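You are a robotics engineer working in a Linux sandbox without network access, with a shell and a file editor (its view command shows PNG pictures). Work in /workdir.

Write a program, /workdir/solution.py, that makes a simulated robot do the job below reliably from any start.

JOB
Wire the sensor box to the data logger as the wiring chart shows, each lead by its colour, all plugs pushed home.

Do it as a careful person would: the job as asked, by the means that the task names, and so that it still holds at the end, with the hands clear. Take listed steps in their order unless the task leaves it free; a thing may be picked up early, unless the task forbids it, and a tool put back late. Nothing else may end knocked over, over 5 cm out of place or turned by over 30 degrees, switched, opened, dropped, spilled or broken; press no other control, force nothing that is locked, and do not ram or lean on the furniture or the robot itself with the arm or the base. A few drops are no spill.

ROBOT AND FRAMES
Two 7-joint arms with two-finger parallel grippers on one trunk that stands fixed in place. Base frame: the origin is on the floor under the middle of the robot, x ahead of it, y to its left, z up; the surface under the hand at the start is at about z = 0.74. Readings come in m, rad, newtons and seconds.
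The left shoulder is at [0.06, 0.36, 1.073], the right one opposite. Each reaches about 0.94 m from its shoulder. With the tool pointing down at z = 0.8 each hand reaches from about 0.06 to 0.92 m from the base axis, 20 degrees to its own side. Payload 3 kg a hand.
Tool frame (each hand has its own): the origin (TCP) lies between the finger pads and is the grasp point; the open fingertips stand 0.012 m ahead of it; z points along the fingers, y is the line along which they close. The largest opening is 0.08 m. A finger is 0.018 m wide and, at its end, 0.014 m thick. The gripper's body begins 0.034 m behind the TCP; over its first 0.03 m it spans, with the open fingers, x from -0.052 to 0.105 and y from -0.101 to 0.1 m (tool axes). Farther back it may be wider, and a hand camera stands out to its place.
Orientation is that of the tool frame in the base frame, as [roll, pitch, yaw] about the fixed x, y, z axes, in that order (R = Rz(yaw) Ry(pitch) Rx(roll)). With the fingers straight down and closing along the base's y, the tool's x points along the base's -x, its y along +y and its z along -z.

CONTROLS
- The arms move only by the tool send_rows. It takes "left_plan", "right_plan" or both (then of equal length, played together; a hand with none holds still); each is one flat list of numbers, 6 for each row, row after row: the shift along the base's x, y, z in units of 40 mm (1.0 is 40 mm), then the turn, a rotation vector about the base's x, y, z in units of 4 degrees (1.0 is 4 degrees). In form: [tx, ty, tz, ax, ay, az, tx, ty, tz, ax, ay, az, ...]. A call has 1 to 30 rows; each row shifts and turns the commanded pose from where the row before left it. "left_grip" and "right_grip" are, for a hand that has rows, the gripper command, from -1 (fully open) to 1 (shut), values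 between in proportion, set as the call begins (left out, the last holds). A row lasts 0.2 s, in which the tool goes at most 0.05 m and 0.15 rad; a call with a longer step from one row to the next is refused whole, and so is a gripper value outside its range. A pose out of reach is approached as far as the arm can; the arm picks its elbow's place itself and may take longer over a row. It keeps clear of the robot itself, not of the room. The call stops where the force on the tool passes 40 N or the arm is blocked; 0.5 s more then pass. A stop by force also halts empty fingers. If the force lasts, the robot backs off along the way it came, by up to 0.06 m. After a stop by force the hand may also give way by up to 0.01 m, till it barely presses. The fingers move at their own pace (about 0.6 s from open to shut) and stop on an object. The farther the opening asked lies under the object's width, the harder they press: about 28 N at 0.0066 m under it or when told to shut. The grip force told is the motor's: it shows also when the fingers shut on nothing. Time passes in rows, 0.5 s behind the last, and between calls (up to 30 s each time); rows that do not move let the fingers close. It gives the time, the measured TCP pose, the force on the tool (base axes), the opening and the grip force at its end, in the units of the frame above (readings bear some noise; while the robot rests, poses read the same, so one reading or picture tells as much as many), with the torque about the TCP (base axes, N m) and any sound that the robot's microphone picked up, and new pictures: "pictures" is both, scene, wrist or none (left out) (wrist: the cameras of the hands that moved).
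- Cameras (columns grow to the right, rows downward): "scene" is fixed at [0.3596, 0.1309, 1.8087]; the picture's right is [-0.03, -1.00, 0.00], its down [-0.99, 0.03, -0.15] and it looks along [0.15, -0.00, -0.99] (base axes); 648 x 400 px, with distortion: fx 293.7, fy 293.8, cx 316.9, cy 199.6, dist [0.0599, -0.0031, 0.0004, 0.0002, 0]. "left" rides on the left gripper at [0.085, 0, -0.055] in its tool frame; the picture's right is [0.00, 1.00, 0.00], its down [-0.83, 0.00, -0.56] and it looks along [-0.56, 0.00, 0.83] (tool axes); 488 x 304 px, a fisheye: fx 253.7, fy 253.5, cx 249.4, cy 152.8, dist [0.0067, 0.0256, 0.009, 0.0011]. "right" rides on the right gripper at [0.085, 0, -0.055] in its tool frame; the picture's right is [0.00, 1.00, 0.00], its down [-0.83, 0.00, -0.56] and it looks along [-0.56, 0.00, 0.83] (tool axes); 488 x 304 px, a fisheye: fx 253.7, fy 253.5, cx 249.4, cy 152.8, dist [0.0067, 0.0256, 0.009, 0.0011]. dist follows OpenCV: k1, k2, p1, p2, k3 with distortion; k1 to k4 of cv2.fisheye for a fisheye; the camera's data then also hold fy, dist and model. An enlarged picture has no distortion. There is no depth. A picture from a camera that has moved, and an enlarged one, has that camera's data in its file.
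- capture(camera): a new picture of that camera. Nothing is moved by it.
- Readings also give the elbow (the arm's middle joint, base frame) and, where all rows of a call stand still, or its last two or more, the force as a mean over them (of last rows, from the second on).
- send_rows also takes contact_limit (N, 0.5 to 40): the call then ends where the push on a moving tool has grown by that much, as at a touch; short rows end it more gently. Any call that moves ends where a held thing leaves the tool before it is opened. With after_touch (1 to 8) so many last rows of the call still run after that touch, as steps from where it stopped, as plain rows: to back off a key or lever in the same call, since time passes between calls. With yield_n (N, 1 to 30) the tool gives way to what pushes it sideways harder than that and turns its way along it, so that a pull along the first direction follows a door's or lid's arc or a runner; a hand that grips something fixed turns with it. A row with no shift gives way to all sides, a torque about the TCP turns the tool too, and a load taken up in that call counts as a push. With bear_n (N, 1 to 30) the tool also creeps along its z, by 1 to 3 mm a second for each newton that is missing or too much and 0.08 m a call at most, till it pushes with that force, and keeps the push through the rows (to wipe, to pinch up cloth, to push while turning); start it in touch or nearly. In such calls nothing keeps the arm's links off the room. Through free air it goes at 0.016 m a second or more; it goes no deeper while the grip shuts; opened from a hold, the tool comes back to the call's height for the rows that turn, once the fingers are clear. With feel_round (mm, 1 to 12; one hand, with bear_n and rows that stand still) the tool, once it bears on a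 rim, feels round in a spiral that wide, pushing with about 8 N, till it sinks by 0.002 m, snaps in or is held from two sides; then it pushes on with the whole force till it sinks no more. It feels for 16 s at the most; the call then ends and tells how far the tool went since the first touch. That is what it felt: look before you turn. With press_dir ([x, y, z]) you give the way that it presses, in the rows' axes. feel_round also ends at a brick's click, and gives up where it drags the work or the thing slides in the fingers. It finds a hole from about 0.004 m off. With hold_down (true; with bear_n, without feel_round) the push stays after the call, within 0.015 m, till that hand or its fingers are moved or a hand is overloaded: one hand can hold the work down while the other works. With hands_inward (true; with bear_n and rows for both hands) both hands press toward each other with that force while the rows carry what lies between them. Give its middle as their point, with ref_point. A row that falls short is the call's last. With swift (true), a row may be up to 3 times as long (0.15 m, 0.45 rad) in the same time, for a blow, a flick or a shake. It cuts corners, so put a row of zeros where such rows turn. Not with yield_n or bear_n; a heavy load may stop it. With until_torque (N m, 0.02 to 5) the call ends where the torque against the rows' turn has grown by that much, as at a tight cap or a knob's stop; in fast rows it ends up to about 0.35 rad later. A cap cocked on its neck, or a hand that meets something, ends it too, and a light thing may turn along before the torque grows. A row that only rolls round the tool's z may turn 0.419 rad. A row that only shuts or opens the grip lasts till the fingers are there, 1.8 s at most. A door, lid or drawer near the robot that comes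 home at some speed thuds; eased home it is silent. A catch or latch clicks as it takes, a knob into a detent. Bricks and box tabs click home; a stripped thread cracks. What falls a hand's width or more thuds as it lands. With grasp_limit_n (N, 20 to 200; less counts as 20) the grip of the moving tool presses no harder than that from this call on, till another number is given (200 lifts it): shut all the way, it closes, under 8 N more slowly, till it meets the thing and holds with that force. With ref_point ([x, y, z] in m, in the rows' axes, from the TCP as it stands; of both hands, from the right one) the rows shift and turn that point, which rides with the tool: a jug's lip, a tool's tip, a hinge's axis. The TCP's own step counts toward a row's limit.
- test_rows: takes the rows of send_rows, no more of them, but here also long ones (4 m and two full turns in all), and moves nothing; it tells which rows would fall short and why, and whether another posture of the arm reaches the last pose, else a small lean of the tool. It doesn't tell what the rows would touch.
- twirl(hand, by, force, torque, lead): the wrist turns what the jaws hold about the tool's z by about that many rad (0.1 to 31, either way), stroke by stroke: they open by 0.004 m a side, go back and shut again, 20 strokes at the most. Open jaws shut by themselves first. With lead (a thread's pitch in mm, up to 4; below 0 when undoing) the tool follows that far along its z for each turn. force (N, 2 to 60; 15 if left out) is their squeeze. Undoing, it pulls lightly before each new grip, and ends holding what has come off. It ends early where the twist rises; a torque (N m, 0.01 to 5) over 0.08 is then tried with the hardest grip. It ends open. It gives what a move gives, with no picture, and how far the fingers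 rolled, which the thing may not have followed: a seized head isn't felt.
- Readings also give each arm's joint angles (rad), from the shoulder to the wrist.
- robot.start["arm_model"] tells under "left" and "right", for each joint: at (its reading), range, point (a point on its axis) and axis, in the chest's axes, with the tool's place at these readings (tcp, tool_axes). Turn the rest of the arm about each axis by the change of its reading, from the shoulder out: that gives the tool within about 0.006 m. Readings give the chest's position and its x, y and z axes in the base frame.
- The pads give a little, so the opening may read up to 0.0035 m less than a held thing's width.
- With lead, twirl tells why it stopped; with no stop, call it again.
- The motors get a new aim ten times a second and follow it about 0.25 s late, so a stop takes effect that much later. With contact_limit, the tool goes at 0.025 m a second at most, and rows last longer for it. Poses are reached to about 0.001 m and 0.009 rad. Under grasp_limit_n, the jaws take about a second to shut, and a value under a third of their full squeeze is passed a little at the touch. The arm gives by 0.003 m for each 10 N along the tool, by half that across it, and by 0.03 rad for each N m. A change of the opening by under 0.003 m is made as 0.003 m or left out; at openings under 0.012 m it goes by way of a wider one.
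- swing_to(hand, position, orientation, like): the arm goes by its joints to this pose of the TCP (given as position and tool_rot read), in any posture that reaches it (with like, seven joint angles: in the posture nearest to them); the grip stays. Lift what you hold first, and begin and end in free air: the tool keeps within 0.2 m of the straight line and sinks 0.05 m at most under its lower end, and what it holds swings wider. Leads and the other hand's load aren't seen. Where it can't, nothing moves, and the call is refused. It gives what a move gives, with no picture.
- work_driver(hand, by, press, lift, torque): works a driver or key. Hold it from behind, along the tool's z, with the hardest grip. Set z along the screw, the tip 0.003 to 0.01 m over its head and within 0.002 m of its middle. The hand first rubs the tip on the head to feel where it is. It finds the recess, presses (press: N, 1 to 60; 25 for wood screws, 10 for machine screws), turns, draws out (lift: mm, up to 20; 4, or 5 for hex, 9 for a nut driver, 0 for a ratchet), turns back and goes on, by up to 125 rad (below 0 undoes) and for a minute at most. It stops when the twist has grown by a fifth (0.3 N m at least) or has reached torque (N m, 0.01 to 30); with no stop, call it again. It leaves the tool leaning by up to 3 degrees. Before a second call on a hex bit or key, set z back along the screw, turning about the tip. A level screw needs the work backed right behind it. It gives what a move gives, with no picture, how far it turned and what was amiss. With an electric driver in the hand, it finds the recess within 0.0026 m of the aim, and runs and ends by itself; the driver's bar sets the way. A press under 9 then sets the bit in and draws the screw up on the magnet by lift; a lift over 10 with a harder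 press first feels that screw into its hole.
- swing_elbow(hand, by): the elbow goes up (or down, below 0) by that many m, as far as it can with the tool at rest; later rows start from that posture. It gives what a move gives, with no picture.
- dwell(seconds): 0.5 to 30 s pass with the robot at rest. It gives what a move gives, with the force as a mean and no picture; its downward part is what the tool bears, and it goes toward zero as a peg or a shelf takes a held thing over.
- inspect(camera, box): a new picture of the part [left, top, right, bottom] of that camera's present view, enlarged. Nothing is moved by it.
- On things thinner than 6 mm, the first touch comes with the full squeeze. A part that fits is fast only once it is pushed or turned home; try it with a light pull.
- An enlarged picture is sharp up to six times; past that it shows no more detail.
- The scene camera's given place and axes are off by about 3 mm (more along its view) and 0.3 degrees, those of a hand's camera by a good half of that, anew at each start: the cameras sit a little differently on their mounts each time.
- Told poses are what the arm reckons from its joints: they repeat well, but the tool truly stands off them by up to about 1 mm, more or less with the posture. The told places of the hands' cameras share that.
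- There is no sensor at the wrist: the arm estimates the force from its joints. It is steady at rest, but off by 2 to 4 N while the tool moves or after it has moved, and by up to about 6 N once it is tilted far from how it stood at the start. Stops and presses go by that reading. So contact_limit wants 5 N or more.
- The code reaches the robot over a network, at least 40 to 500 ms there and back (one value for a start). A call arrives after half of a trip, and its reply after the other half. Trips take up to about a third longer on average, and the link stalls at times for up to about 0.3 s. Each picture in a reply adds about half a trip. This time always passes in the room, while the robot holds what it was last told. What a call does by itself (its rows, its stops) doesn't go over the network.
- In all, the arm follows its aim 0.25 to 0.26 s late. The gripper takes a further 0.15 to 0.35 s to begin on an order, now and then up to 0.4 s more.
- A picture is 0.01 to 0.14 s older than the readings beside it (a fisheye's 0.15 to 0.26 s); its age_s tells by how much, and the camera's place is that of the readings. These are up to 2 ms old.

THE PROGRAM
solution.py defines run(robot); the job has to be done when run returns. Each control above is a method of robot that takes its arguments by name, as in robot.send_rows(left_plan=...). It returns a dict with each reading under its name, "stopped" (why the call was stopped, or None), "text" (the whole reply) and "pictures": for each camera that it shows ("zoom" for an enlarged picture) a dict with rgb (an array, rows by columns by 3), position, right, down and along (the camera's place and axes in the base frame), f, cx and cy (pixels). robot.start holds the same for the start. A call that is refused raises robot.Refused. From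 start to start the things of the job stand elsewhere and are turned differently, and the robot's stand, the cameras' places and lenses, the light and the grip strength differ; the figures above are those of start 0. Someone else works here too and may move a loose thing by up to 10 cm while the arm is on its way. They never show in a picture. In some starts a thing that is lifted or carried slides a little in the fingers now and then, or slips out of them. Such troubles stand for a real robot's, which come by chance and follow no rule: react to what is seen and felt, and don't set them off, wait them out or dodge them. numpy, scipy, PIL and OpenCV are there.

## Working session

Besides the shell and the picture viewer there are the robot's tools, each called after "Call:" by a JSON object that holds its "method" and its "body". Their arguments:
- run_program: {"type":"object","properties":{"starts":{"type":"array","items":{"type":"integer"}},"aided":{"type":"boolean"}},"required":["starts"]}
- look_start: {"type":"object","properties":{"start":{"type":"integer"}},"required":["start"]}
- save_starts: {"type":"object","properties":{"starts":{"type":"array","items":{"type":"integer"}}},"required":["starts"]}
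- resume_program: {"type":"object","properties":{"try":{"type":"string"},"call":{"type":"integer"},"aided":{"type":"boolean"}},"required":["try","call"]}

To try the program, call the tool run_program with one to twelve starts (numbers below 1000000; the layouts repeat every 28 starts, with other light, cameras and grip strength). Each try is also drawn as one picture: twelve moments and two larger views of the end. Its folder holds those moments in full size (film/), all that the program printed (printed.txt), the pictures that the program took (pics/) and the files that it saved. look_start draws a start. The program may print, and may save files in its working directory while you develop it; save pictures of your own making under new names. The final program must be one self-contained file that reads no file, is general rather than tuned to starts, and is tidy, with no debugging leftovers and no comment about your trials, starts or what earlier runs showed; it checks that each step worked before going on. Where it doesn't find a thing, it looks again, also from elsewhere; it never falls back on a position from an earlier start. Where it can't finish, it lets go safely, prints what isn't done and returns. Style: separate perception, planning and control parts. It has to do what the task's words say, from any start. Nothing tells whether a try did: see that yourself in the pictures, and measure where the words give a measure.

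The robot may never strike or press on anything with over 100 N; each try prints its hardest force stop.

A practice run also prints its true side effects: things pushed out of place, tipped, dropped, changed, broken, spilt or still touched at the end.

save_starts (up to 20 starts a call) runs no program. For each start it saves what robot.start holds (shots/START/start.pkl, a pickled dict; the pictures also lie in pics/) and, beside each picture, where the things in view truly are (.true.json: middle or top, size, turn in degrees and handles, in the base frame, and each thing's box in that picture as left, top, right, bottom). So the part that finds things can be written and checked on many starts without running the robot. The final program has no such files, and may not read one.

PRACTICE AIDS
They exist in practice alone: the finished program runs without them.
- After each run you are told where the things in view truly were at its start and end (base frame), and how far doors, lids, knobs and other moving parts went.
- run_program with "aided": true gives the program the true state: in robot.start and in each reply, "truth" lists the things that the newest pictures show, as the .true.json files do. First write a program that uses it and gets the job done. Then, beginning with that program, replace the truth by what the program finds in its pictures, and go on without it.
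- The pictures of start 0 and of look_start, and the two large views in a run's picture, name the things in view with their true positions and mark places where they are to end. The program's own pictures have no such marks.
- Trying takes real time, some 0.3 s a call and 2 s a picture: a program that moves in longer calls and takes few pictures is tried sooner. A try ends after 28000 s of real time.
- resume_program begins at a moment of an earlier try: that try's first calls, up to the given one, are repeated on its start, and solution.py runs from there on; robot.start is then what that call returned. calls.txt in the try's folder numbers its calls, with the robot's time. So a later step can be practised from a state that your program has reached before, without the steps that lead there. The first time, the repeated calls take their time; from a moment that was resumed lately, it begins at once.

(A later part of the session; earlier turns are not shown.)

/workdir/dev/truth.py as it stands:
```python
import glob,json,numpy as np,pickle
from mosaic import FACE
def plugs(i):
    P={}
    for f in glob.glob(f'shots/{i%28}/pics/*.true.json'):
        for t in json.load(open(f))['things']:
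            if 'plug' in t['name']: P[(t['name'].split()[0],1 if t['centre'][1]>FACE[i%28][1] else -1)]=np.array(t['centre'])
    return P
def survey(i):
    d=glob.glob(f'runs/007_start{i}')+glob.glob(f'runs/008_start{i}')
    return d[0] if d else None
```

```bash
cd /workdir && cat src/d_act.py src/e_job.py src/z_dbg.py; cat dev/lg.sh; cat dev/build.sh
```

```text
# ---------------------------------------------------------------- control

SAFE_HEIGHT = 0.97
STILL = [0.0] * 6
PUSH_LIMIT = 32
# A plug is carried so that the hand stops where it or its cable catches on something.
GENTLY = {"step": 0.015, "contact_limit": 14}


class Trouble(Exception):
    """A step did not work out; the penalty tells how much that speaks against trying the same again."""

    def __init__(self, message, penalty=0.5):
        super().__init__(message)
        self.penalty = penalty


class Hand:
    """One arm with its gripper and camera."""

    def __init__(self, robot, name):
        self.robot, self.name = robot, name
        self.side = 1 if name == "left" else -1
        self.reading = robot.start
        self.shoulder = np.add(robot.start["chest position"], robot.start["arm_model"][name]["point"][0])
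        self.camera = View(robot.start["pictures"][name])
        self.mount = (self.turn.inv().apply(self.camera.eye - self.place), self.camera.axes @ self.turn.as_matrix())
        self.mount_error = mount_error(self.camera, self.place, self.turn, self.opening)
        self.aim, self.settled, self.snapped = (self.place, self.turn), True, False
        note_value('mount', name, self.mount_error.round(4))  #DBG

    def read(self, key):
        return self.reading[f"{self.name}_{key}"]

    @property
    def place(self):
        return np.array(self.read("position"))

    @property
    def turn(self):
        return Rotation.from_euler("xyz", self.read("tool_rot"))

    @property
    def pose(self):
        x_axis = self.turn.apply([1.0, 0.0, 0.0])
        return Pose(self.place, np.degrees(np.arctan2(-x_axis[1], -x_axis[0])), -np.degrees(np.arcsin(x_axis[2])))

    @property
    def opening(self):
        return self.read("gripper_width")

    @property
    def holds(self):
        return self.read("grasp_force") > 5 and self.opening > 0.003

    def call(self, control, **arguments):
        try:
            return getattr(self.robot, control)(**arguments)
        except self.robot.Refused as refusal:
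            raise Trouble(f"the {self.name} arm refused: {refusal}", 2.0) from refusal

    def rows(self, poses, step):
        """Rows that lead from the commanded pose through the poses."""
        rows, (place, turn) = [], self.aim
        for start, end in zip([replace(self.pose, place=place), *poses], poses):
            angle = (end.turn * start.turn.inv()).magnitude()
            count = int(max(np.linalg.norm(end.place - start.place) / step, angle / 0.135)) + 1
            for index in range(1, count + 1):
                pose = start.toward(end, index / count)
                rows.append([*(pose.place - place) / 0.04, *(pose.turn * turn.inv()).as_rotvec(degrees=True) / 4])
                place, turn = pose.place, pose.turn
        return np.array(rows)

    def reaches(self, poses):
        """Whether the arm could follow the poses from where it stands."""
        rows = self.rows(poses, 1.0)
        rows = np.array([part.sum(axis=0) for part in np.array_split(rows, min(len(rows), 30))])
        text = self.call("test_rows", **{f"{self.name}_plan": rows.ravel().tolist()})["text"]
        note_value('test', text[:200])  #DBG
        return "fall short" not in text

    def send(self, rows, opening=None, **options):
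        if opening is not None:
            options[f"{self.name}_grip"] = 1.0 - opening / 0.04
        self.reading = self.call("send_rows", **{f"{self.name}_plan": np.ravel(rows).tolist()}, **options)
        self.settled = False
        self.snapped |= "snap" in self.reading["text"]
        note(self, 'rows', len(rows), options or '')  #DBG
        return self.reading["stopped"]

    def follow(self, *poses, step=0.045, **options):
        """Goes through the poses; returns why it was stopped, or None."""
        rows = self.rows(poses, step)
        for first in range(0, len(rows), 30):
            stopped = self.send(rows[first:first + 30], **options)
            if stopped:
                self.aim = (self.place, self.turn)
                return stopped
        lost = np.linalg.norm(poses[-1].place - self.place) > 0.015
        self.aim = (self.place, self.turn) if lost else (poses[-1].place, poses[-1].turn)
        return None

    def go(self, *poses, **options):
        """Goes through the poses, and makes sure that it got to the last."""
        stopped = self.follow(*poses, **options)
        if stopped or np.linalg.norm(poses[-1].place - self.place) > 0.004 \
                or (poses[-1].turn * self.turn.inv()).magnitude() > 0.04:
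            raise Trouble(stopped or f"the {self.name} hand fell short")

    def feel(self, pose, limit=6, step=0.0012):
        """Goes slowly toward a pose until it touches something; returns how far short it stopped."""
        self.follow(pose, step=step, contact_limit=limit)
        return np.linalg.norm(pose.place - self.place)

    def nudge(self, shift):
        """Shifts the commanded pose a little, whether or not the tool can follow; returns why it was stopped, or None."""
        stopped = self.send([[*shift / 0.04, 0, 0, 0]])
        self.aim = (self.place, self.turn) if stopped else (self.aim[0] + shift, self.aim[1])
        return stopped

    def press(self, direction, force, seconds, **options):
        """Pushes with a set force."""
        self.send([STILL] * round(seconds / 0.2), bear_n=force, press_dir=direction.tolist(), **options)
        self.aim = (self.place, self.turn)

    def set_opening(self, opening):
        self.send([STILL], opening=opening)

    def swing(self, pose):
        """Goes by the joints to a pose high above the table, ending with the elbow up."""
        bearing = np.arctan2(*(pose.place - self.shoulder)[1::-1])
        roll = np.radians(wrapped(self.side * (pose.heading - np.degrees(bearing)) + 45) - 45)
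        like = [-self.side * bearing, 0.4, 0.0, 2.2, 0.0, 0.6, np.clip(roll, -3.3, 1.7)]
        self.reading = self.call("swing_to", hand=self.name, position=pose.place.tolist(),
                                 orientation=pose.turn.as_euler("xyz").tolist(), like=[float(angle) for angle in like])
        self.aim, self.settled = (pose.place, pose.turn), False
        note(self, 'swing')  #DBG

    def rise(self):
        """Goes straight up until the hand is over everything on the table."""
        if self.place[2] < SAFE_HEIGHT - 0.01:
            self.follow(self.pose.at_height(SAFE_HEIGHT))

    def park(self):
        self.rise()
        self.swing(Pose(np.array([0.38, 0.52 * self.side, 1.12]), 20 * self.side, -15))

    def look(self, points=None, margin=0):
        """A picture from this hand: the whole view, or the part round some points enlarged."""
        if not self.settled:
            self.reading, self.settled = self.call("dwell", seconds=0.5), True
        if points is None:
            view = View(self.call("capture", camera=self.name)["pictures"][self.name])
        else:
            self.camera.eye = self.place + self.turn.apply(self.mount[0] + self.mount_error)
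            self.camera.axes = self.mount[1] @ self.turn.as_matrix().T
            pixels = self.camera.project(np.reshape(points, (-1, 3)))
            size = np.array(self.camera.rgb.shape[1::-1]) - 1
            low = np.clip(pixels.min(axis=0) - margin, 0, size - 40)
            high = np.clip(pixels.max(axis=0) + margin, low + 40, size)
            view = View(self.call("inspect", camera=self.name, box=[int(v) for v in (*low, *high)])["pictures"]["zoom"])
        view.eye += self.turn.apply(self.mount_error)
        return view


def take(hand, plug, grip):
    """From over a plug, comes down on it and grips it; higher up where another cable is or gets in the way."""
    pose = grip.pose(plug).shifted(plug.crossed * max(0.007 - grip.gap, 0) * UP)
    hand.go(pose.at_height(hand.place[2]))
    hand.go(pose.shifted(0.018 * UP), step=0.005, contact_limit=10)
    depth = 0.004 if abs(grip.turn) == 90 else 0.0
    if hand.feel(pose.shifted(-depth * UP)) > depth + 0.006:
        raise Trouble("the fingers met something over the plug")
    if hand.reading["stopped"]:
        hand.follow(pose.at_height(hand.place[2] + 0.001))
    for _ in range(2):
        hand.set_opening(0.0)
        if 0.011 < hand.opening < grip.width + 0.0015:
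            return
        hand.set_opening(grip.opening)
        hand.follow(pose.at_height(hand.place[2] + 0.004))
    raise Trouble("the fingers did not get the plug", 0.8)


def lay_down(hand, pose, opening):
    """Lowers the held plug until it lies on the table, and lets go."""
    if not hand.follow(pose.shifted(0.012 * UP), step=0.005, contact_limit=10):
        hand.feel(pose)
    hand.set_opening(opening)


def measure_held(hand, expected):
    """The plug as it sits in the fingers."""
    view = hand.look([expected.point(-SLEEVE_END), expected.point(PIN_TIP)], 24)
    held = fit_outline(view, expected, (0.007, 0.0015, 0.007, 2, 14))
    note_value('held', 'tip', ((held.point(PIN_TIP) - expected.point(PIN_TIP)) * 1e3).round(1), 'head', round(held.heading - expected.heading, 1), 'pitch', round(held.pitch - expected.pitch, 1), round(float(held.score), 2))  #DBG
    note_image('held', note_outline(view, held))  #DBG
    if held.score < 0.55:
        raise Trouble("the plug has slid in the fingers")
    return held


def shortfall(hand, pose):
    """How far a pose lies ahead of the hand, along the pose's heading."""
    return (pose.place - hand.place) @ along(pose.heading)


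def push(hand, home):
    """Pushes on by small steps, to a little past the snap of the plug or as far as it goes."""
    ahead, past = along(home.heading), 0
    for _ in range(30):
        past += hand.snapped
        stopped = hand.nudge(0.0015 * ahead)
        if stopped or past == 2 or np.linalg.norm(hand.read("ft_force")) > PUSH_LIMIT or shortfall(hand, home) < -0.004:
            break
    hand.nudge(ahead * ((hand.place - hand.aim[0]) @ ahead))
    note_value('home', hand.snapped, _ + 1, ((hand.place - home.place) * 1e3).round(1), hand.read('grasp_force'))  #DBG


def push_from_behind(hand, socket):
    """With the open fingers astride a plug that sticks in its socket, pushes on the back of its body."""
    ahead = along(socket.heading)
    home = SQUARE.pose(socket.plug).shifted(-0.021 * ahead)
    hand.follow(home.shifted(-0.018 * ahead), step=0.01)
    hand.set_opening(0.009)
    hand.snapped = False
    push(hand, home)
    hand.set_opening(SQUARE.opening)


def find_way_in(hand, flush):
    """From before a socket, gets the held pin into it; returns whether it is in."""
    ahead = along(flush.heading)
    if hand.feel(flush.shifted(-0.014 * ahead), 9, 0.003) < 0.009:
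        return True
    hand.press(ahead, 12, 1.0, feel_round=6)
    note_value('felt', ((hand.place - flush.place) * 1e3).round(1))  #DBG
    return shortfall(hand, flush) < 0.023


def insert(hand, held, socket):
    """Lines the held plug up with a socket, finds the way in, pushes it home and lets go."""
    flush = flush_pose(hand.pose, held, socket)
    if flush is None:
        raise Trouble("the plug sits too far off in the fingers", 0.8)
    ahead = along(socket.heading)
    before = flush.shifted(-(PIN_TIP - BODY_HALF + 0.008) * ahead)
    hand.go(before.shifted(0.02 * UP - 0.008 * ahead), before.shifted(-0.005 * ahead), before, **GENTLY)
    hand.snapped = False
    if find_way_in(hand, flush):
        push(hand, flush)
    if not (hand.holds and (hand.snapped or shortfall(hand, flush) < 0.016)):
        hand.follow(replace(flush, place=hand.aim[0] + (shortfall(hand, before) - 0.01) * ahead), step=0.003)
        raise Trouble("the pin did not go into the socket")
    hand.set_opening(SQUARE.opening)
    if not hand.snapped:
        note_step('behind')  #DBG
        push_from_behind(hand, socket)


class Job:
    """The whole task, step by step."""

    def __init__(self, robot):
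        self.hands = {name: Hand(robot, name) for name in ("left", "right")}
        self.active = None
        self.bench = None
        self.failures = Counter()
        self.current = None
        self.corrections = {}
        self.moves_left = 60

    def bring(self, name, pose):
        """Takes one hand to a pose over the work, after the other has made room."""
        for hand in self.hands.values():
            if hand.name != name and self.active in (None, hand.name):
                hand.park()
        self.active = name
        hand = self.hands[name]
        hand.rise()
        hand.swing(pose.at_height(max(pose.place[2], SAFE_HEIGHT)))
        if pose.place[2] < SAFE_HEIGHT:
            hand.go(pose)
        return hand

    def locate_boxes(self):
        for name, x, y in (("left", 0.42, 0.04), ("right", 0.52, -0.15), ("left", 0.52, 0.25), ("right", 0.35, 0.0)):
            feet = find_boxes(self.bring(name, Pose(np.array([x, y, 1.1]), 0, 12)).look())
            if feet:
                return feet
        raise Trouble("the boxes were not found")

    def study_box(self, name, foot):
        """The sockets of the box near foot and the shapes of their labels."""
        for shift in ([0, 0, 0], [0.03, 0.01, 0], [-0.04, -0.01, 0]):
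            hand = self.bring(name, facing(foot + shift))
            view = hand.look([foot + shift + [0, y, z] for y in (-0.135, 0.135) for z in (0.02, 0.095)])
            sockets = find_sockets(view, foot + shift)
            if sockets:
                return sockets, read_labels(view, sockets)
        raise Trouble("the sockets were not found")

    def survey(self):
        """Finds the sockets and learns from the chart which lead belongs in each."""
        feet = self.locate_boxes()
        (sensor, names), (logger, numbers) = (self.study_box(name, foot) for name, foot in zip(self.hands, feet))
        self.bench = Bench([sensor, logger])
        front = self.bench.front
        for name, shift, tilt in (("right", 0.0, 38), ("left", 0.1, 42), ("right", -0.1, 42)):
            hand = self.bring(name, Pose(front + [-0.1, shift, 0.38], 0, tilt))
            view = hand.look([front + [x, y, z] for x, z in ((0.22, 0.09), (0.33, 0.39)) for y in (-0.32, 0.32)])
            wiring = read_chart(view, front, names, numbers)
            if wiring:
                for colour, (channel, number) in wiring.items():
                    sensor[channel].colour = logger[number].colour = colour
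                return
        raise Trouble("the chart could not be read")

    def look_from(self, shift):
        """The scene on the table, seen from over its middle or from that far to the left."""
        front = self.bench.front
        name = self.active if shift == 0 else "left" if shift > 0 else "right"
        hand = self.bring(name, Pose(front + [-0.13, shift, 0.367], 0, -13))
        views = [hand.look([front + [x, side * y, 0] for x in (-0.33, 0.06) for y in (-0.03, 0.48)]) for side in (1, -1)]
        scene = read_scene(views, self.bench)
        note_scene(self, views, scene)  #DBG
        for seemed, found in self.corrections.values():
            scene.plugs = [found if plug.colour == seemed.colour and np.linalg.norm(plug.place - seemed.place) < 0.005
                           else plug for plug in scene.plugs]
        wanted = Counter(socket.colour for socket in self.bench.empty)
        scene.plugs = [plug for colour in COLOURS
                       for plug in [plug for plug in scene.plugs if plug.colour == colour][:wanted[colour]]]
        return scene

    def choose_move(self):
        """The next move and its planner; looks from other places too when the first picture shows none."""
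        shoulders = {name: hand.shoulder for name, hand in self.hands.items()}
        for shift in (0.0, 0.16, -0.16):
            planner = Planner(self.bench, self.look_from(shift), shoulders, self.failures)
            move = planner.next_move(self.current)
            note_move(self, move)  #DBG
            if move:
                return move, planner
        raise Trouble("no loose plug was found within reach")

    def confirm(self, hand, plug):
        """The plug under the hand, measured from close by; if it lies otherwise than planned, that is kept in mind."""
        found = find_again(hand.look([plug.point(-0.03), plug.point(0.05)], 35), plug)
        if found is None:
            raise Trouble("the plug is no longer there")
        if np.linalg.norm(found.place - plug.place) > 0.007 or abs(wrapped(found.heading - plug.heading)) > 10:
            self.corrections[plug.colour] = plug, found
            raise Trouble("the plug lies otherwise than it seemed", 0.2)
        self.corrections.pop(plug.colour, None)
        return found

    def make(self, move, planner):
        """Carries out one move; a plug that cannot be seated goes back to where it lay."""
        grip, plug = move.grip, move.plug
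        start = grip.pose(plug)
        hand = self.bring(move.hand, start.at_height(SAFE_HEIGHT))
        if not hand.reaches([start, *move.path] + ([SQUARE.pose(move.socket.plug)] if move.socket else [])):
            raise Trouble("the arm cannot follow the path", 2.0)
        hand.go(viewpoint(start, plug, self.bench.front), opening=grip.opening)
        plug = self.confirm(hand, plug)
        take(hand, plug, grip)
        passed = [hand.pose]
        try:
            if hand.opening < grip.width / 2:
                instead = planner.swung(move)
                note_move(self, instead)  #DBG
                move = instead if instead and instead.cost < AWKWARD and hand.reaches(instead.path) else move
            for pose in move.path if move.socket else move.path[:-1]:
                hand.go(pose, **GENTLY)
                passed.append(pose)
            if move.socket:
                insert(hand, measure_held(hand, carried(plug, passed[0], hand.pose)), move.socket)
                move.socket.filled = True
            else:
                lay_down(hand, move.path[-1].shifted((passed[0].place - start.place) * UP), move.grip.opening)
        finally:
            if hand.holds:
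                for pose in passed[:0:-1]:
                    hand.follow(pose, **GENTLY)
                lay_down(hand, passed[0], move.grip.opening)

    def wire(self):
        """Takes every loose plug to its socket."""
        while self.bench.empty:
            if self.moves_left == 0:
                raise Trouble("the plugs would not go in")
            self.moves_left -= 1
            move, planner = self.choose_move()
            self.current = move.plug.colour
            try:
                self.make(move, planner)
                self.failures = Counter({kind: cost for kind, cost in self.failures.items() if kind[0] != self.current})
            except Trouble as trouble:
                note_trouble(move, trouble)  #DBG
                self.failures[move.kind] += trouble.penalty

    def check(self):
        """Looks at every plug from close by and pushes those that stand out; returns the sockets that were amiss."""
        amiss = []
        for name, row in zip(self.hands, self.bench.rows):
            foot = row[2].place - SOCKET_HEIGHT * UP
            view = self.bring(name, facing(foot)).look([foot + [x, y, SOCKET_HEIGHT] for x in (-0.05, 0.01)
                                                        for y in (-0.11, 0.11)])
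            note_pickle('check', (view.__dict__, [s.__dict__ for s in row]))  #DBG
            for socket, gap in zip(row, find_gaps(view, row)):
                socket.filled = gap is not None
                if gap is None or gap > 0.0018:
                    amiss.append(socket)
                    if socket.filled:
                        self.reseat(name, socket)
        return amiss

    def reseat(self, name, socket):
        """Pushes home a plug that stands out of its socket."""
        note_step('reseat')  #DBG
        pose = SQUARE.pose(socket.plug).shifted(-0.025 * along(socket.heading))
        hand = self.bring(name, pose.at_height(SAFE_HEIGHT))
        hand.go(pose.shifted(0.04 * UP), opening=SQUARE.opening)
        if hand.feel(pose, 10, 0.005) < 0.004:
            push_from_behind(hand, socket)

    def do(self):
        self.survey()
        for _ in range(4):
            self.wire()
            amiss = self.check()
            if not amiss:
                return
        raise Trouble("not home: " + ", ".join(f"a {socket.colour} plug" for socket in amiss))

    def withdraw(self):
        """Takes the working hand away from the work."""
        if self.active:
            self.hands[self.active].park()


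def run(robot):
    job = Job(robot)
    for step in (job.do, job.withdraw):
        try:
            step()
        except Trouble as trouble:
            print("Not done:", trouble)
    if job.bench and job.bench.empty:
        print("Not plugged in:", ", ".join(socket.colour or "unknown" for socket in job.bench.empty))
    note_end(job)  #DBG
LOG = open('log.txt', 'w')  #DBG
np.set_printoptions(suppress=True, linewidth=250, legacy='1.25')  #DBG
def log(*a): print(*a, file=LOG, flush=True)  #DBG
def note(h, *a):  #DBG
    r = h.reading; p = h.pose  #DBG
    extra = [l[:140] for l in r['text'].split('\n') if l and not l.startswith(('left', 'right', 'chest', 'clock', 'stops so far'))]  #DBG
    log('   ', r.get('clock'), h.name[0], *a, '->', np.round(p.place, 4), round(p.heading, 1), round(p.tilt, 1), 'F', h.read('ft_force'), 'w', h.read('gripper_width'), 'q', np.round(h.read('joint angles'), 2), r['stopped'] or '', extra or '')  #DBG
def note_value(*a): log('  ', *a)  #DBG
def note_image(name, im, n=[0]): n[0] += 1; cv2.imwrite(f'dbg_{n[0]:03d}_{name}.png', im[:, :, ::-1] if im.ndim == 3 else im)  #DBG
STEPS = []  #DBG
def note_outline(v, p):  #DBG
    ax = Rotation.from_euler("ZY", [p.heading, -p.pitch], degrees=True); im = v.rgb.copy()  #DBG
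    for u in v.project(p.place + ax.apply(outline(ax.inv().apply(v.eye - p.place))[0])): cv2.circle(im, tuple(int(x) for x in np.rint(u)), 2, (255, 0, 255), -1)  #DBG
    return im  #DBG
def note_scene(job, views, scene, n=[0]):  #DBG
    import pickle  #DBG
    n[0] += 1  #DBG
    pickle.dump(dict(rows=[[(s.place, s.heading, s.colour, s.filled) for s in r] for r in job.bench.rows], views=[v.__dict__ for v in views]), open(f'scene{n[0]:02d}.pkl', 'wb'))  #DBG
    f = job.bench.front  #DBG
    log('SCENE', n[0], ' '.join(f"{p.colour[0]}({(f[0]-p.place[0])*1e3:.0f},{(p.place[1]-f[1])*1e3:.0f},{p.heading:.0f}){p.score:.2f}" for p in sorted(scene.plugs, key=lambda p: p.colour)))  #DBG
def note_move(job, m):  #DBG
    if m is None: log('MOVE none'); STEPS.append('none'); return  #DBG
    f = job.bench.front; p = m.plug; e = m.path[-1]  #DBG
    s = f"{p.colour[0]}({(f[0]-p.place[0])*1e3:.0f},{(p.place[1]-f[1])*1e3:.0f},{p.heading:.0f}){m.hand[0].upper()}"  #DBG
    log('MOVE', s, 'insert' if m.socket else f"g{m.grip.turn}/{m.grip.tilt}", [(round((f[0]-q.place[0])*1e3), round((q.place[1]-f[1])*1e3), round(q.place[2]*1e3), round(wrapped(q.heading-m.grip.turn))) for q in m.path], f'cost {m.cost:.1f}')  #DBG
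    STEPS.append(p.colour[0].upper() if m.socket else f'{p.colour[0]}{abs(m.grip.turn)}')  #DBG
def note_trouble(m, t): log('TROUBLE', t); STEPS[-1] += f'!({str(t)[-28:]})'  #DBG
def note_end(job): print(' '.join(STEPS))  #DBG
def note_step(s): log('STEP', s); STEPS.append(s)  #DBG
def note_pickle(name, d, n=[0]):  #DBG
    import pickle  #DBG
    n[0] += 1; pickle.dump(d, open(f'{name}{n[0]:02d}.pkl', 'wb'))  #DBG
#!/bin/bash
grep -v ' rows \| swing \|   test \|   mount\|   boxes\|   sockets\|   chart' runs/$1/log.txt | cut -c1-${2:-200}
#!/bin/bash
cd /workdir
if [ "$1" = final ]; then cat src/a_head.py src/b_see.py src/b_see2.py src/b_see3.py src/c_plan.py src/d_act.py src/e_job.py | grep -v '#DBG' > solution.py
else cat src/a_head.py src/z_dbg.py src/b_see.py src/b_see2.py src/b_see3.py src/c_plan.py src/d_act.py src/e_job.py $1 > solution.py; fi
python3 -m py_compile solution.py && wc -l solution.py
```

View /workdir/runs/023_start25/pics/018_zoom.png

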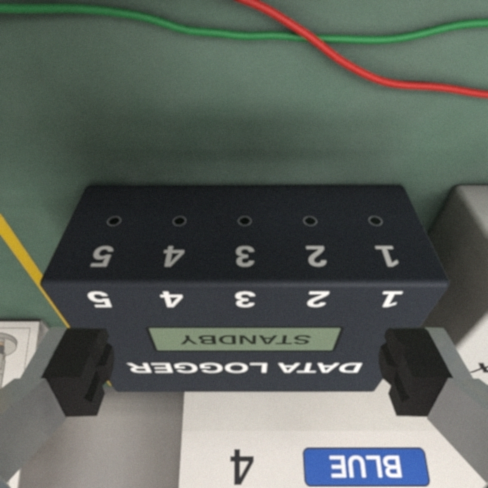

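```bash
cd /workdir && grep -h "sockets \[" runs/02[0-3]_*/log.txt | awk '{print $NF}' | sort -n | awk '{printf "%.2f ", $1}'; echo; cat runs/023_start25/log.txt | cut -c1-220; cat dev/t_box.py; cat dev/load.py
```

```text
0.24 0.43 0.44 0.56 0.62 0.63 0.64 0.66 0.67 0.68 0.70 0.71 0.72 0.72 0.75 0.76 0.78 0.78 0.79 0.80 0.84 0.85 0.85 0.86 0.87 0.87 0.88 0.88 0.88 0.89 0.91 0.92 0.92 0.92 0.92 0.93 0.94 0.94 0.95 0.96 0.97 0.97 0.97 0.98 0.98 0.98 
   mount left [-0.0017  0.0008  0.0007]
   mount right [ 0.0032 -0.0001 -0.0011]
    2.4 r swing -> [ 0.3798 -0.52    1.1204] -20.1 -14.8 F [0.6, -0.5, -0.3] w 0.0799 q [-0.55 -0.46  0.08  2.37  0.    1.49 -0.13]  
    4.3 l swing -> [0.4193 0.0395 1.1007] 0.0 12.2 F [0.4, -0.1, -0.9] w 0.0799 q [ 0.72 -0.3   0.04  2.36 -0.17  0.94  0.86]  
   boxes [0.73  0.125 0.74 ] [ 0.735 -0.145  0.74 ] 0.99766105 0.68740606
    8.7 l swing -> [0.6598 0.1251 0.9699] 0.0 11.8 F [-0.5, -0.7, -0.6] w 0.0799 q [ 0.55  0.32 -0.17  1.98 -0.04  0.65  0.42]  
    9.9 l rows 2  -> [0.6601 0.1244 0.9104] 0.0 12.0 F [0.7, -0.4, -0.9] w 0.0799 q [ 0.54  0.42 -0.16  2.   -0.02  0.53  0.42]  
   sockets [0.7342 0.1267 0.1418 0.043 ] 0.8819054
    13.6 l rows 2  -> [0.6599 0.1243 0.9697] 0.0 11.9 F [-0.1, -0.9, -1.6] w 0.0799 q [ 0.54  0.32 -0.17  1.98 -0.04  0.65  0.42]  
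    16.4 l swing -> [0.3798 0.5197 1.1204] 20.0 -14.7 F [-0.8, -0.6, 0.0] w 0.0799 q [-0.55 -0.46  0.09  2.37  0.01  1.49 -0.13]  
    19.9 r swing -> [ 0.6657 -0.1457  0.9708] 0.0 12.0 F [1.2, -0.6, -0.1] w 0.0799 q [ 0.51  0.31 -0.17  1.99 -0.03  0.65  0.38]  
    21.9 r rows 2  -> [ 0.6646 -0.1445  0.9101] 0.0 12.0 F [1.0, 1.0, 0.0] w 0.0799 q [ 0.5   0.41 -0.16  2.02 -0.02  0.52  0.38]  
   sockets [ 0.7349 -0.1453  0.0181  0.043 ] 0.4388607
    25.7 r rows 2  -> [ 0.664  -0.1447  0.9695] 0.0 12.0 F [0.4, -0.6, -0.7] w 0.0799 q [ 0.51  0.31 -0.16  2.   -0.04  0.65  0.39]  
    26.9 r swing -> [ 0.6951 -0.1355  0.97  ] 0.0 11.9 F [0.9, 0.5, 0.1] w 0.0799 q [ 0.49  0.4  -0.15  1.86 -0.02  0.69  0.37]  
    28.2 r rows 2  -> [ 0.6949 -0.1349  0.9104] 0.0 12.0 F [0.6, -0.2, 0.7] w 0.0799 q [ 0.48  0.49 -0.14  1.89 -0.01  0.57  0.37]  
   sockets [ 0.7352 -0.1452  0.0621  0.0431] 0.43203622
    31.8 r rows 2  -> [ 0.6946 -0.1354  0.9697] 0.0 12.0 F [1.2, 0.0, -0.5] w 0.0799 q [ 0.49  0.39 -0.15  1.86 -0.02  0.69  0.37]  
    33.3 r swing -> [ 0.6244 -0.1543  0.9703] 0.0 12.1 F [0.8, -0.6, -1.3] w 0.0799 q [ 0.52  0.2  -0.16  2.15 -0.08  0.6   0.42]  
    34.6 r rows 2  -> [ 0.6251 -0.1543  0.9102] 0.0 12.0 F [0.6, 0.2, -1.1] w 0.0799 q [ 0.5   0.31 -0.15  2.17 -0.06  0.46  0.42]  
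   sockets [ 0.6994 -0.1504 -0.0374  0.0441] 0.24302669
    38.4 r rows 2  -> [ 0.6248 -0.1553  0.9704] 0.0 12.0 F [0.3, -0.4, -0.7] w 0.0799 q [ 0.51  0.2  -0.15  2.15 -0.08  0.6   0.42]  
    41.4 r swing -> [ 0.3801 -0.5202  1.1203] -20.1 -15.0 F [1.0, -0.5, 0.1] w 0.0799 q [-0.55 -0.45  0.09  2.36  0.    1.49 -0.13]  
exec(open('dev/load.py').read())
for i in (10,22,17,3):
    F=sorted(glob.glob(f'runs/014_start{i}/pics/*.png'))[-7:]; V=[pic(f) for f in F]
    t=time.time(); print(i,FACE[i]); b=find_boxes(V[0])
    S=[find_sockets(v,f) for v,f in zip(V[5:],b)]
    lab=[read_labels(v,s) for v,s in zip(V[5:],S)]
    print(read_chart(V[2],(b[0]+b[1])/2,*lab),time.time()-t)
cv2.imwrite('v/m.png',np.vstack([np.hstack(IMS[:2]),np.hstack(IMS[2:])])[:,:,::-1])
VERB[0]=False
for i in range(28):
    if survey(i):
        for h in ('left','right'):
            b=find_boxes(View(pickle.load(open(f'{survey(i)}/a_{h}.pkl','rb'))[0])); fx,cy=FACE[i]
            e=None if b is None else np.round((np.array(b)[:,:2]-[[fx,cy+.137],[fx,cy-.137]])*1e3).ravel()
            if e is None or np.abs(e).max()>9: print(i,h,e)
import sys,time,glob,json,os; sys.path.insert(0,'/workdir/dev')
for f in ('a_head','b_see','b_see2','b_see3','c_plan'):
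    if os.path.exists(f'/workdir/src/{f}.py'): exec(compile(open(f'/workdir/src/{f}.py').read(),f,'exec'))
from truth import *
np.set_printoptions(suppress=True, linewidth=250, legacy='1.25')
VERB=[True]
def note_value(*a):
    if VERB[0]: print('  ',*a)
log=note_value
IMS=[]
def note_image(n,im): IMS.append(im)
def pic(f):
    p=json.load(open(f[:-4]+'.json')); p['rgb']=cv2.imread(f)[:,:,::-1].copy(); return View(p)
```

```bash
cd /workdir && for s in 16 17; do echo == $s; dev/lg.sh 023_start$s 190 | grep -v "crossed\|held\|   home\|again" | head -70; done
```

```text
== 16
SCENE 1 b(221,-226,-90)0.96 b(210,272,88)0.92 g(25,-235,-87)0.81 g(48,262,92)0.80 r(114,-217,-91)0.95 r(105,280,89)0.91 w(164,-224,-91)0.96 w(151,274,88)0.86 y(275,-247,-93)0.96 y(250,250,87
MOVE g(25,-235,-87)L g-90/-26 [(30, -236, 880, -87), (94, -283, 880, -87), (194, -172, 880, -70), (194, -172, 764, -70)] cost 1.4
SCENE 2 b(222,-224,-91)0.96 b(211,273,89)0.95 g(202,-188,-87)0.94 g(35,228,115)0.85 r(116,-215,-91)0.96 r(106,283,89)0.91 w(166,-222,-91)0.95 w(153,275,88)0.86 y(276,-245,-92)0.98 y(252,252,
MOVE g(35,228,115)L g-125/24 [(40, 229, 790, 115), (139, 145, 790, 20), (139, 145, 761, 20)] cost 2.3
MOVE g(35,228,170)L g180/24 [(40, 229, 820, 170), (125, 223, 820, 30), (125, 223, 761, 30)] cost 2.0
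SCENE 3 b(222,-224,-90)0.95 b(211,273,89)0.95 g(195,-199,-104)0.92 g(121,228,44)0.80 r(115,-215,-90)0.97 r(106,282,92)0.91 w(166,-222,-91)0.94 w(153,275,88)0.84 y(276,-245,-92)0.98 y(252,251
MOVE g(121,228,44)R insert [(124, 225, 810, 44), (161, 94, 810, 0), (161, 94, 810, 0)] cost 0.1
SCENE 4 b(210,272,89)0.92 b(221,-226,-91)0.92 g(193,-205,-85)0.92 r(114,-216,-91)0.94 r(105,280,93)0.91 w(164,-224,-92)0.92 w(151,274,88)0.84 y(275,-247,-93)0.97 y(250,250,87)0.93
MOVE g(193,-205,-85)L g-90/12 [(190, -205, 790, -85), (247, -179, 790, -80), (247, -179, 763, -80)] cost 0.7
SCENE 5 b(222,-224,-91)0.96 b(211,273,89)0.93 g(253,-180,-79)0.95 r(115,-215,-90)0.96 r(106,282,93)0.91 w(166,-222,-92)0.96 w(153,275,89)0.85 y(276,-245,-92)0.97 y(251,252,87)0.94
MOVE g(253,-180,-79)L insert [(253, -176, 810, -79), (160, -93, 810, 0), (160, -93, 810, 0)] cost 0.0
SCENE 6 b(222,-224,-91)0.98 b(211,273,89)0.94 r(116,-214,-91)0.97 r(107,282,93)0.91 w(166,-222,-91)0.96 w(153,275,88)0.85 y(276,-245,-92)0.98 y(252,252,87)0.94
MOVE r(107,282,93)L g0/0 [(107, 281, 790, 93), (130, 230, 790, 60), (130, 230, 758, 60)] cost 1.6
SCENE 7 b(222,-224,-91)0.97 b(211,273,89)0.94 r(115,-217,-102)0.96 r(132,234,59)0.92 w(166,-222,-91)0.96 w(153,277,84)0.84 y(276,-245,-92)0.98 y(252,251,87)0.95
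MOVE r(115,-217,-102)L insert [(114, -213, 810, -102), (160, -136, 810, 0), (160, -136, 810, 0)] cost 0.1
   felt [-10.6   0.6   1.4]
SCENE 8 b(222,-224,-91)0.97 b(211,273,89)0.94 r(133,275,94)0.90 w(166,-222,-91)0.95 w(153,277,84)0.83 y(276,-245,-93)0.99 y(252,251,87)0.94
MOVE w(166,-222,-91)L g0/0 [(166, -221, 790, -91), (200, -267, 790, -91), (130, -250, 790, -80), (130, -250, 758, -80)] cost 0.2
SCENE 9 b(222,-224,-91)0.97 b(211,274,89)0.94 r(133,276,94)0.92 w(131,-254,-85)0.96 w(153,235,86)0.78 y(276,-245,-92)0.97 y(252,252,87)0.94
MOVE w(131,-254,-85)L insert [(132, -249, 810, -85), (160, -222, 810, 0), (160, -222, 810, 0)] cost 0.1
SCENE 10 b(222,-224,-91)0.98 b(211,273,89)0.94 r(133,275,94)0.92 w(156,205,84)0.86 y(276,-245,-93)0.98 y(251,252,87)0.95
MOVE w(156,205,84)R insert [(156, 201, 810, 84), (160, 137, 810, 0), (160, 137, 810, 0)] cost 0.1
SCENE 11 b(221,-226,-91)0.94 b(209,271,89)0.92 r(131,275,91)0.90 w(144,201,82)0.81 y(274,-248,-93)0.97 y(250,250,87)0.93
MOVE w(144,201,82)R insert [(145, 197, 810, 82), (160, 137, 810, 0), (160, 137, 810, 0)] cost 0.6
SCENE 12 b(221,-226,-90)0.95 b(210,271,89)0.93 r(131,275,90)0.91 y(275,-247,-93)0.97 y(250,249,87)0.94
MOVE r(131,275,90)R insert [(131, 270, 810, 90), (160, 223, 810, 0), (160, 223, 810, 0)] cost 0.5
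SCENE 13 b(221,-226,-91)0.95 b(209,271,88)0.93 y(275,-247,-92)0.97 y(250,250,87)0.93
MOVE b(221,-226,-91)L insert [(221, -222, 810, -91), (160, -179, 810, 0), (160, -179, 810, 0)] cost 0.1
SCENE 14 b(213,229,95)0.95 y(276,-245,-92)0.98 y(252,252,87)0.94
MOVE b(213,229,95)R insert [(213, 224, 810, 95), (161, 51, 810, 0), (161, 51, 810, 0)] cost 0.1
SCENE 15 y(274,-247,-93)0.96 y(250,250,87)0.94
MOVE y(274,-247,-93)L insert [(274, -242, 810, -93), (160, -50, 810, 0), (160, -50, 810, 0)] cost 0.1
SCENE 16 y(247,289,73)0.87
MOVE y(247,289,73)R insert [(248, 285, 810, 73), (160, 180, 810, 0), (160, 180, 810, 0)] cost 0.6
TROUBLE the right arm refused: it found no way there; nothing moved
SCENE 17 y(245,287,73)0.88
MOVE y(245,287,73)R g0/12 [(246, 284, 790, 73), (191, 277, 790, 70), (191, 277, 760, 70)] cost 1.1
TROUBLE the right arm refused: it found no way there; nothing moved
SCENE 18 y(245,287,73)0.88
MOVE y(245,287,73)R g0/0 [(245, 286, 790, 73), (200, 270, 790, 70), (200, 270, 758, 70)] cost 1.2
TROUBLE the right arm refused: it found no way there; nothing moved
SCENE 19 y(245,287,73)0.88
MOVE y(245,287,73)R g45/24 [(242, 282, 790, 73), (198, 275, 790, 70), (198, 275, 761, 70)] cost 1.3
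MOVE y(245,287,118)R g0/24 [(242, 282, 790, 118), (192, 275, 790, 70), (192, 275, 761, 70)] cost 1.4
SCENE 20 y(186,291,71)0.91
MOVE y(186,291,71)R insert [(188, 287, 810, 71), (160, 180, 810, 0), (160, 180, 810, 0)] cost 0.2
   seated [-0.5, -1.6, -0.2, -0.1, -0.6] [0.59, 0.61, 0.59, 0.58, 0.55]
   seated [0.1, 0.4, -0.3, 0.2, 0.3] [0.67, 0.66, 0.68, 0.63, 0.66]
== 17
SCENE 1 b(190,-259,-90)0.96 b(185,237,89)0.91 g(76,-249,-90)0.88 g(72,247,89)0.84 r(29,-235,-90)0.91 r(30,261,89)0.86 w(117,-269,-88)0.95 w(144,228,92)0.86 y(258,-244,-90)0.97 y(251,252,89)0
MOVE r(29,-235,-90)L g-90/-26 [(34, -235, 790, -90), (246, -238, 790, -90), (155, -231, 790, -80), (155, -231, 764, -80)] cost 0.7
SCENE 2 b(190,-258,-90)0.97 b(186,239,89)0.90 g(75,-247,-90)0.87 g(72,250,88)0.84 r(150,-231,-80)0.96 r(24,228,71)0.88 w(117,-267,-87)0.94 w(144,229,92)0.86 y(258,-242,-91)0.97 y(251,255,90)
MOVE r(150,-231,-80)R g180/0 [(150, -232, 880, -80), (239, -270, 880, -80), (220, -210, 880, -80), (220, -210, 758, -80)] cost 0.2
SCENE 3 b(190,-259,-90)0.95 b(186,237,90)0.92 g(76,-249,-90)0.88 g(72,248,89)0.83 r(220,-213,-74)0.97 r(21,179,65)0.81 w(117,-268,-87)0.96 w(145,228,93)0.86 y(258,-244,-91)0.97 y(251,252,90)
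MOVE r(220,-213,-74)L g0/0 [(220, -213, 920, -74), (236, -316, 920, -74), (230, -279, 920, -90), (230, -279, 758, -90)] cost 0.2
SCENE 4 b(190,-258,-90)0.98 b(185,239,90)0.93 g(71,250,89)0.85 g(75,-247,-91)0.83 r(230,-286,-82)0.97 r(71,97,61)0.92 w(117,-267,-87)0.96 w(144,230,92)0.87 y(258,-243,-91)0.96 y(250,254,89)0
MOVE r(71,97,61)L g-90/12 [(74, 99, 790, 61), (112, 152, 790, 40), (112, 152, 763, 40)] cost 0.5
TROUBLE the fingers did not get the plug
SCENE 5 b(189,-258,-90)0.96 b(186,239,88)0.93 g(75,-247,-89)0.87 g(72,250,88)0.85 r(230,-286,-81)0.97 r(61,100,24)0.88 w(117,-266,-87)0.95 w(144,230,92)0.86 y(258,-242,-91)0.97 y(251,254,89)
MOVE g(72,250,88)L g-90/12 [(75, 250, 790, 88), (112, 212, 790, 50), (112, 212, 763, 50)] cost 0.9
SCENE 6 b(190,-258,-91)0.95 b(186,239,89)0.91 g(75,-247,-95)0.88 g(109,224,80)0.87 r(230,-286,-81)0.96 r(60,101,21)0.90 w(117,-267,-87)0.96 w(144,230,93)0.86 y(258,-242,-91)0.96 y(251,255,89
MOVE g(75,-247,-95)R g90/12 [(78, -247, 790, -95), (153, -241, 790, -95), (153, -241, 790, -60), (153, -241, 763, -60)] cost 0.7
SCENE 7 b(190,-260,-90)0.96 b(185,237,89)0.91 g(110,222,80)0.87 g(91,-259,-102)0.86 r(230,-288,-81)0.96 r(61,99,21)0.89 w(117,-269,-87)0.95 w(144,228,92)0.85 y(258,-244,-91)0.96 y(250,252,89
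MOVE g(91,-259,-102)R g125/0 [(91, -259, 790, -102), (160, -240, 790, -70), (160, -240, 758, -70)] cost 0.9
SCENE 8 b(193,-255,-83)0.95 b(186,237,90)0.91 g(164,-256,-104)0.88 g(110,222,82)0.86 r(230,-288,-81)0.96 r(61,99,21)0.89 w(117,-269,-87)0.95 w(145,228,92)0.86 y(258,-244,-91)0.97 y(251,252,8
MOVE r(61,99,21)L g0/12 [(64, 98, 790, 21), (113, 129, 790, 30), (113, 129, 760, 30)] cost 0.6
SCENE 9 b(193,-254,-83)0.96 b(185,239,89)0.93 g(164,-255,-105)0.91 g(110,227,84)0.87 r(230,-286,-81)0.95 r(104,129,24)0.84 w(117,-267,-87)0.96 w(144,230,92)0.87 y(258,-242,-91)0.98 y(251,254
MOVE r(104,129,24)L insert [(109, 127, 810, 24), (160, 223, 810, 0), (160, 223, 810, 0)] cost 0.0
SCENE 10 b(193,-253,-83)0.96 b(185,240,90)0.91 g(164,-255,-105)0.90 g(110,227,84)0.85 r(232,-173,-91)0.98 w(117,-266,-87)0.95 w(144,230,92)0.85 y(258,-242,-92)0.97 y(250,255,90)0.94
MOVE r(232,-173,-91)L insert [(232, -168, 810, -91), (160, -137, 810, 0), (160, -137, 810, 0)] cost 0.0
SCENE 11 b(193,-254,-84)0.97 b(185,240,91)0.91 g(164,-255,-105)0.89 g(109,227,84)0.88 w(117,-266,-87)0.96 w(144,230,93)0.83 y(258,-242,-91)0.98 y(251,255,89)0.95
MOVE g(109,227,84)L g-90/-26 [(105, 226, 790, 84), (216, 208, 790, 70), (216, 208, 764, 70)] cost 1.2
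SCENE 12 b(193,-253,-83)0.97 b(185,240,90)0.91 g(163,-255,-108)0.89 g(220,212,82)0.80 w(116,-266,-87)0.96 w(144,230,92)0.87 y(258,-242,-91)0.96 y(250,255,89)0.94
MOVE g(220,212,82)R insert [(220, 208, 810, 82), (160, 94, 810, 0), (160, 94, 810, 0)] cost 0.5
SCENE 13 b(193,-256,-83)0.96 b(186,238,91)0.91 g(162,-264,-97)0.88 w(117,-269,-87)0.94 w(144,228,92)0.86 y(258,-244,-91)0.96 y(251,253,89)0.94
MOVE w(117,-269,-87)L insert [(117, -264, 810, -87), (160, -223, 810, 0), (160, -223, 810, 0)] cost 0.0
   felt [-11.8   1.2   0.8]
SCENE 14 b(193,-253,-83)0.96 b(185,240,90)0.93 g(162,-262,-97)0.92 w(146,204,84)0.88 y(258,-242,-92)0.97 y(250,254,90)0.92
MOVE w(146,204,84)L insert [(146, 199, 810, 84), (160, 137, 810, 0), (160, 137, 810, 0)] cost 0.3
SCENE 15 b(193,-254,-83)0.96 b(185,240,90)0.92 g(162,-263,-93)0.91 y(258,-242,-91)0.99 y(251,255,89)0.94
MOVE b(185,240,90)L insert [(185, 236, 810, 90), (160, 51, 810, 0), (160, 51, 810, 0)] cost 0.5
SCENE 16 b(191,-257,-70)0.97 g(162,-263,-93)0.91 y(258,-242,-91)0.98 y(250,255,90)0.93
MOVE b(191,-257,-70)L g-90/12 [(188, -256, 880, -70), (118, -268, 880, -50), (118, -268, 763, -50)] cost 0.6
SCENE 17 b(121,-272,-50)0.93 g(162,-263,-92)0.92 y(258,-242,-92)0.96 y(251,255,89)0.94
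MOVE b(121,-272,-50)L insert [(124, -268, 810, -50), (160, -180, 810, 0), (160, -180, 810, 0)] cost 0.0
   felt [-10.    2.3   0.5]
SCENE 18 g(162,-263,-93)0.92 y(258,-242,-91)0.98 y(251,254,89)0.93
MOVE g(162,-263,-93)L insert [(162, -259, 810, -93), (160, -94, 810, 0), (160, -94, 810, 0)] cost 0.0
   felt [-10.9   1.5   0.5]
SCENE 19 y(258,-242,-91)0.98 y(251,254,89)0.94
MOVE y(258,-242,-91)L insert [(258, -238, 810, -91), (160, -51, 810, 0), (160, -51, 810, 0)] cost 0.0
   felt [-12.1   1.1   0.5]
SCENE 20 y(247,290,74)0.86
MOVE y(247,290,74)L insert [(248, 286, 810, 74), (160, 180, 810, 0), (160, 180, 810, 0)] cost 0.9
TROUBLE the arm cannot follow the path
SCENE 21 y(247,290,74)0.89
MOVE y(247,290,74)L g0/0 [(247, 289, 790, 74), (180, 280, 790, 70), (180, 280, 758, 70)] cost 1.3
SCENE 22 y(179,280,68)0.90
MOVE y(179,280,68)L insert [(181, 276, 810, 68), (160, 180, 810, 0), (160, 180, 810, 0)] cost 0.2
   seated [0.1, -0.2, -0.3, 0.0, -0.2] [0.61, 0.61, 0.6, 0.6, 0.56]
   seated [-0.3, 0.0, -0.5, 0.3, -0.0] [0.66, 0.66, 0.67, 0.63, 0.68]
```

```bash
cd /workdir && awk '/^SCENE 10 /,/^SCENE 11 /' runs/023_start16/log.txt | cut -c1-260; echo; awk '/^SCENE 4 /,/^SCENE 5 /' runs/023_start17/log.txt | cut -c1-230
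```

```text
SCENE 10 b(222,-224,-91)0.98 b(211,273,89)0.94 r(133,275,94)0.92 w(156,205,84)0.86 y(276,-245,-93)0.98 y(251,252,87)0.95
MOVE w(156,205,84)R insert [(156, 201, 810, 84), (160, 137, 810, 0), (160, 137, 810, 0)] cost 0.1
    487.4 l swing -> [0.3798 0.5197 1.1198] 19.8 -15.1 F [0.7, 0.8, -0.7] w 0.0211 q [-0.55 -0.45  0.09  2.36  0.    1.49 -0.13]  
    490.8 r swing -> [0.3779 0.2413 0.97  ] 84.1 11.9 F [-0.8, -0.6, -0.5] w 0.0215 q [ 0.99  0.41  0.09  1.83  0.07  0.71 -0.44]  
   test every row is in reach
    492.5 r rows 4 {'right_grip': 0.475} -> [0.3782 0.2409 0.8234] 84.1 12.0 F [-1.3, -3.4, -1.0] w 0.0215 q [ 0.98  0.67  0.1   1.84  0.05  0.44 -0.46]  
   crossed {'r': 0.0, 'y': 0.0, 'g': 0.0, 'b': 0.0}
   again [-0.0004 -0.0038  0.    ] -0.8 0.91
    495.0 r rows 1  -> [0.3772 0.237  0.8231] 83.0 12.0 F [0.1, -1.4, -0.1] w 0.0215 q [ 0.98  0.66  0.09  1.86  0.05  0.43 -0.44]  
    497.8 r rows 10 {'contact_limit': 10} -> [0.3776 0.237  0.7755] 83.1 11.9 F [0.6, -0.2, 0.2] w 0.0215 q [ 0.98  0.76  0.1   1.83  0.04  0.36 -0.44]  
    501.7 r rows 16 {'contact_limit': 6} -> [0.3775 0.2365 0.7574] 83.1 11.9 F [0.7, 0.6, 0.7] w 0.0215 q [ 1.    0.8   0.08  1.81  0.07  0.34 -0.46]  
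    502.8 r rows 1 {'right_grip': 1.0} -> [0.3775 0.2365 0.7575] 83.1 12.0 F [0.7, 0.7, 1.2] w 0.0132 q [ 1.    0.8   0.08  1.81  0.07  0.34 -0.46]  
    505.6 r rows 4 {'contact_limit': 14} -> [0.3779 0.24   0.81  ] 84.1 12.0 F [0.1, -0.8, -2.4] w 0.0142 q [ 0.99  0.7   0.09  1.84  0.06  0.42 -0.47]  
    506.3 r rows 11 {'contact_limit': 14} -> [0.3779 0.2393 0.8097] 82.1 12.1 F [0.3, 0.5, -1.7] w 0.0 q [ 1.    0.69  0.08  1.84  0.07  0.41 -0.43] stopped in row 1 (right hand): the held thing left the tool; the commanded pose is now the measured one ['stopp
TROUBLE stopped in row 1 (right hand): the held thing left the tool; the commanded pose is now the measured one
    507.8 r rows 4  -> [0.3774 0.2384 0.9711] 82.1 12.0 F [1.6, -0.9, -1.2] w 0.0 q [ 0.98  0.4   0.1   1.84  0.05  0.7  -0.4 ]  
    510.3 r swing -> [0.4042 0.0402 1.1073] -0.1 -12.9 F [-0.5, -0.1, -2.2] w 0.0 q [0.77 0.01 0.03 1.94 0.17 1.35 0.75]  
SCENE 11 b(221,-226,-91)0.94 b(209,271,89)0.92 r(131,275,91)0.90 w(144,201,82)0.81 y(274,-248,-93)0.97 y(250,250,87)0.93

SCENE 4 b(190,-258,-90)0.98 b(185,239,90)0.93 g(71,250,89)0.85 g(75,-247,-91)0.83 r(230,-286,-82)0.97 r(71,97,61)0.92 w(117,-267,-87)0.96 w(144,230,92)0.87 y(258,-243,-91)0.96 y(250,254,89)0.94
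MOVE r(71,97,61)L g-90/12 [(74, 99, 790, 61), (112, 152, 790, 40), (112, 152, 763, 40)] cost 0.5
    185.4 l swing -> [0.5102 0.2389 0.97  ] -28.7 12.1 F [1.9, 0.1, -0.6] w 0.0213 q [ 0.25 -0.16  0.01  2.61  0.12  0.49 -0.34]  
   test every row is in reach
    187.1 l rows 4 {'left_grip': 0.07500000000000007} -> [0.5095 0.2385 0.8273] -28.8 12.2 F [1.7, 0.1, 0.0] w 0.0372 q [ 0.22  0.24  0.09  2.62  0.31  0.08 -0.52]  
   crossed {'y': 0.01, 'g': 0.16, 'b': 0.0, 'w': 0.01}
   again [-0.0009  0.0008  0.    ] -1.8 0.97
    189.6 l rows 1  -> [0.5091 0.2397 0.8275] -30.3 12.2 F [0.6, 0.1, 0.2] w 0.0372 q [ 0.19  0.24  0.11  2.62  0.32  0.08 -0.55]  
    192.3 l rows 10 {'contact_limit': 10} -> [0.5098 0.2397 0.781 ] -30.2 12.2 F [0.9, 0.1, -1.7] w 0.0372 q [ 0.13  0.4   0.17  2.58  0.34 -0.04 -0.58]  
    196.8 l rows 19 {'contact_limit': 6} -> [0.5093 0.2396 0.7619] -30.2 12.2 F [1.2, 1.1, 0.1] w 0.0372 q [ 0.11  0.47  0.19  2.56  0.33 -0.09 -0.59] stopped in row 19 (left hand): the force on the tool changed by as much as was 
    197.7 l rows 1  -> [0.5094 0.2393 0.7627] -30.8 11.8 F [1.9, 1.6, 0.2] w 0.0372 q [ 0.14  0.46  0.17  2.56  0.33 -0.08 -0.59]  
    198.8 l rows 1 {'left_grip': 1.0} -> [0.5093 0.2393 0.7626] -30.8 11.8 F [1.6, 1.7, 0.6] w 0.0297 q [ 0.14  0.46  0.17  2.56  0.33 -0.08 -0.59]  
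    200.4 l rows 1 {'left_grip': 0.07500000000000007} -> [0.5093 0.2394 0.7626] -30.8 11.8 F [1.8, 1.6, 0.0] w 0.0367 q [ 0.14  0.46  0.17  2.56  0.33 -0.08 -0.59]  
    201.3 l rows 1  -> [0.5093 0.2398 0.7661] -30.8 11.8 F [2.1, 1.0, -0.6] w 0.0367 q [ 0.14  0.45  0.16  2.57  0.33 -0.07 -0.59]  
    202.6 l rows 1 {'left_grip': 1.0} -> [0.5092 0.2397 0.7665] -30.8 11.8 F [1.3, -0.3, 1.0] w 0.0 q [ 0.14  0.45  0.16  2.57  0.33 -0.07 -0.59]  
    203.9 l rows 1 {'left_grip': 0.07500000000000007} -> [0.5092 0.2397 0.7665] -30.8 11.8 F [1.7, -0.3, -0.9] w 0.037 q [ 0.14  0.45  0.16  2.57  0.33 -0.07 -0.59]  
    204.8 l rows 1  -> [0.5091 0.2397 0.7696] -30.8 11.8 F [1.9, 0.4, -0.8] w 0.037 q [ 0.14  0.44  0.16  2.57  0.33 -0.06 -0.59]  
TROUBLE the fingers did not get the plug
    206.6 l rows 5  -> [0.5085 0.2394 0.97  ] -31.3 11.8 F [1.1, 0.5, -1.1] w 0.037 q [ 0.25 -0.17  0.01  2.62  0.12  0.5  -0.38]  
    208.6 l swing -> [0.4541 0.1394 1.1069] 0.2 -12.8 F [0.5, 0.9, 0.0] w 0.037 q [ 0.71 -0.2  -0.22  2.16  0.06  1.37  0.48]  
SCENE 5 b(189,-258,-90)0.96 b(186,239,88)0.93 g(75,-247,-89)0.87 g(72,250,88)0.85 r(230,-286,-81)0.97 r(61,100,24)0.88 w(117,-266,-87)0.95 w(144,230,92)0.86 y(258,-242,-91)0.97 y(251,254,89)0.94
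```

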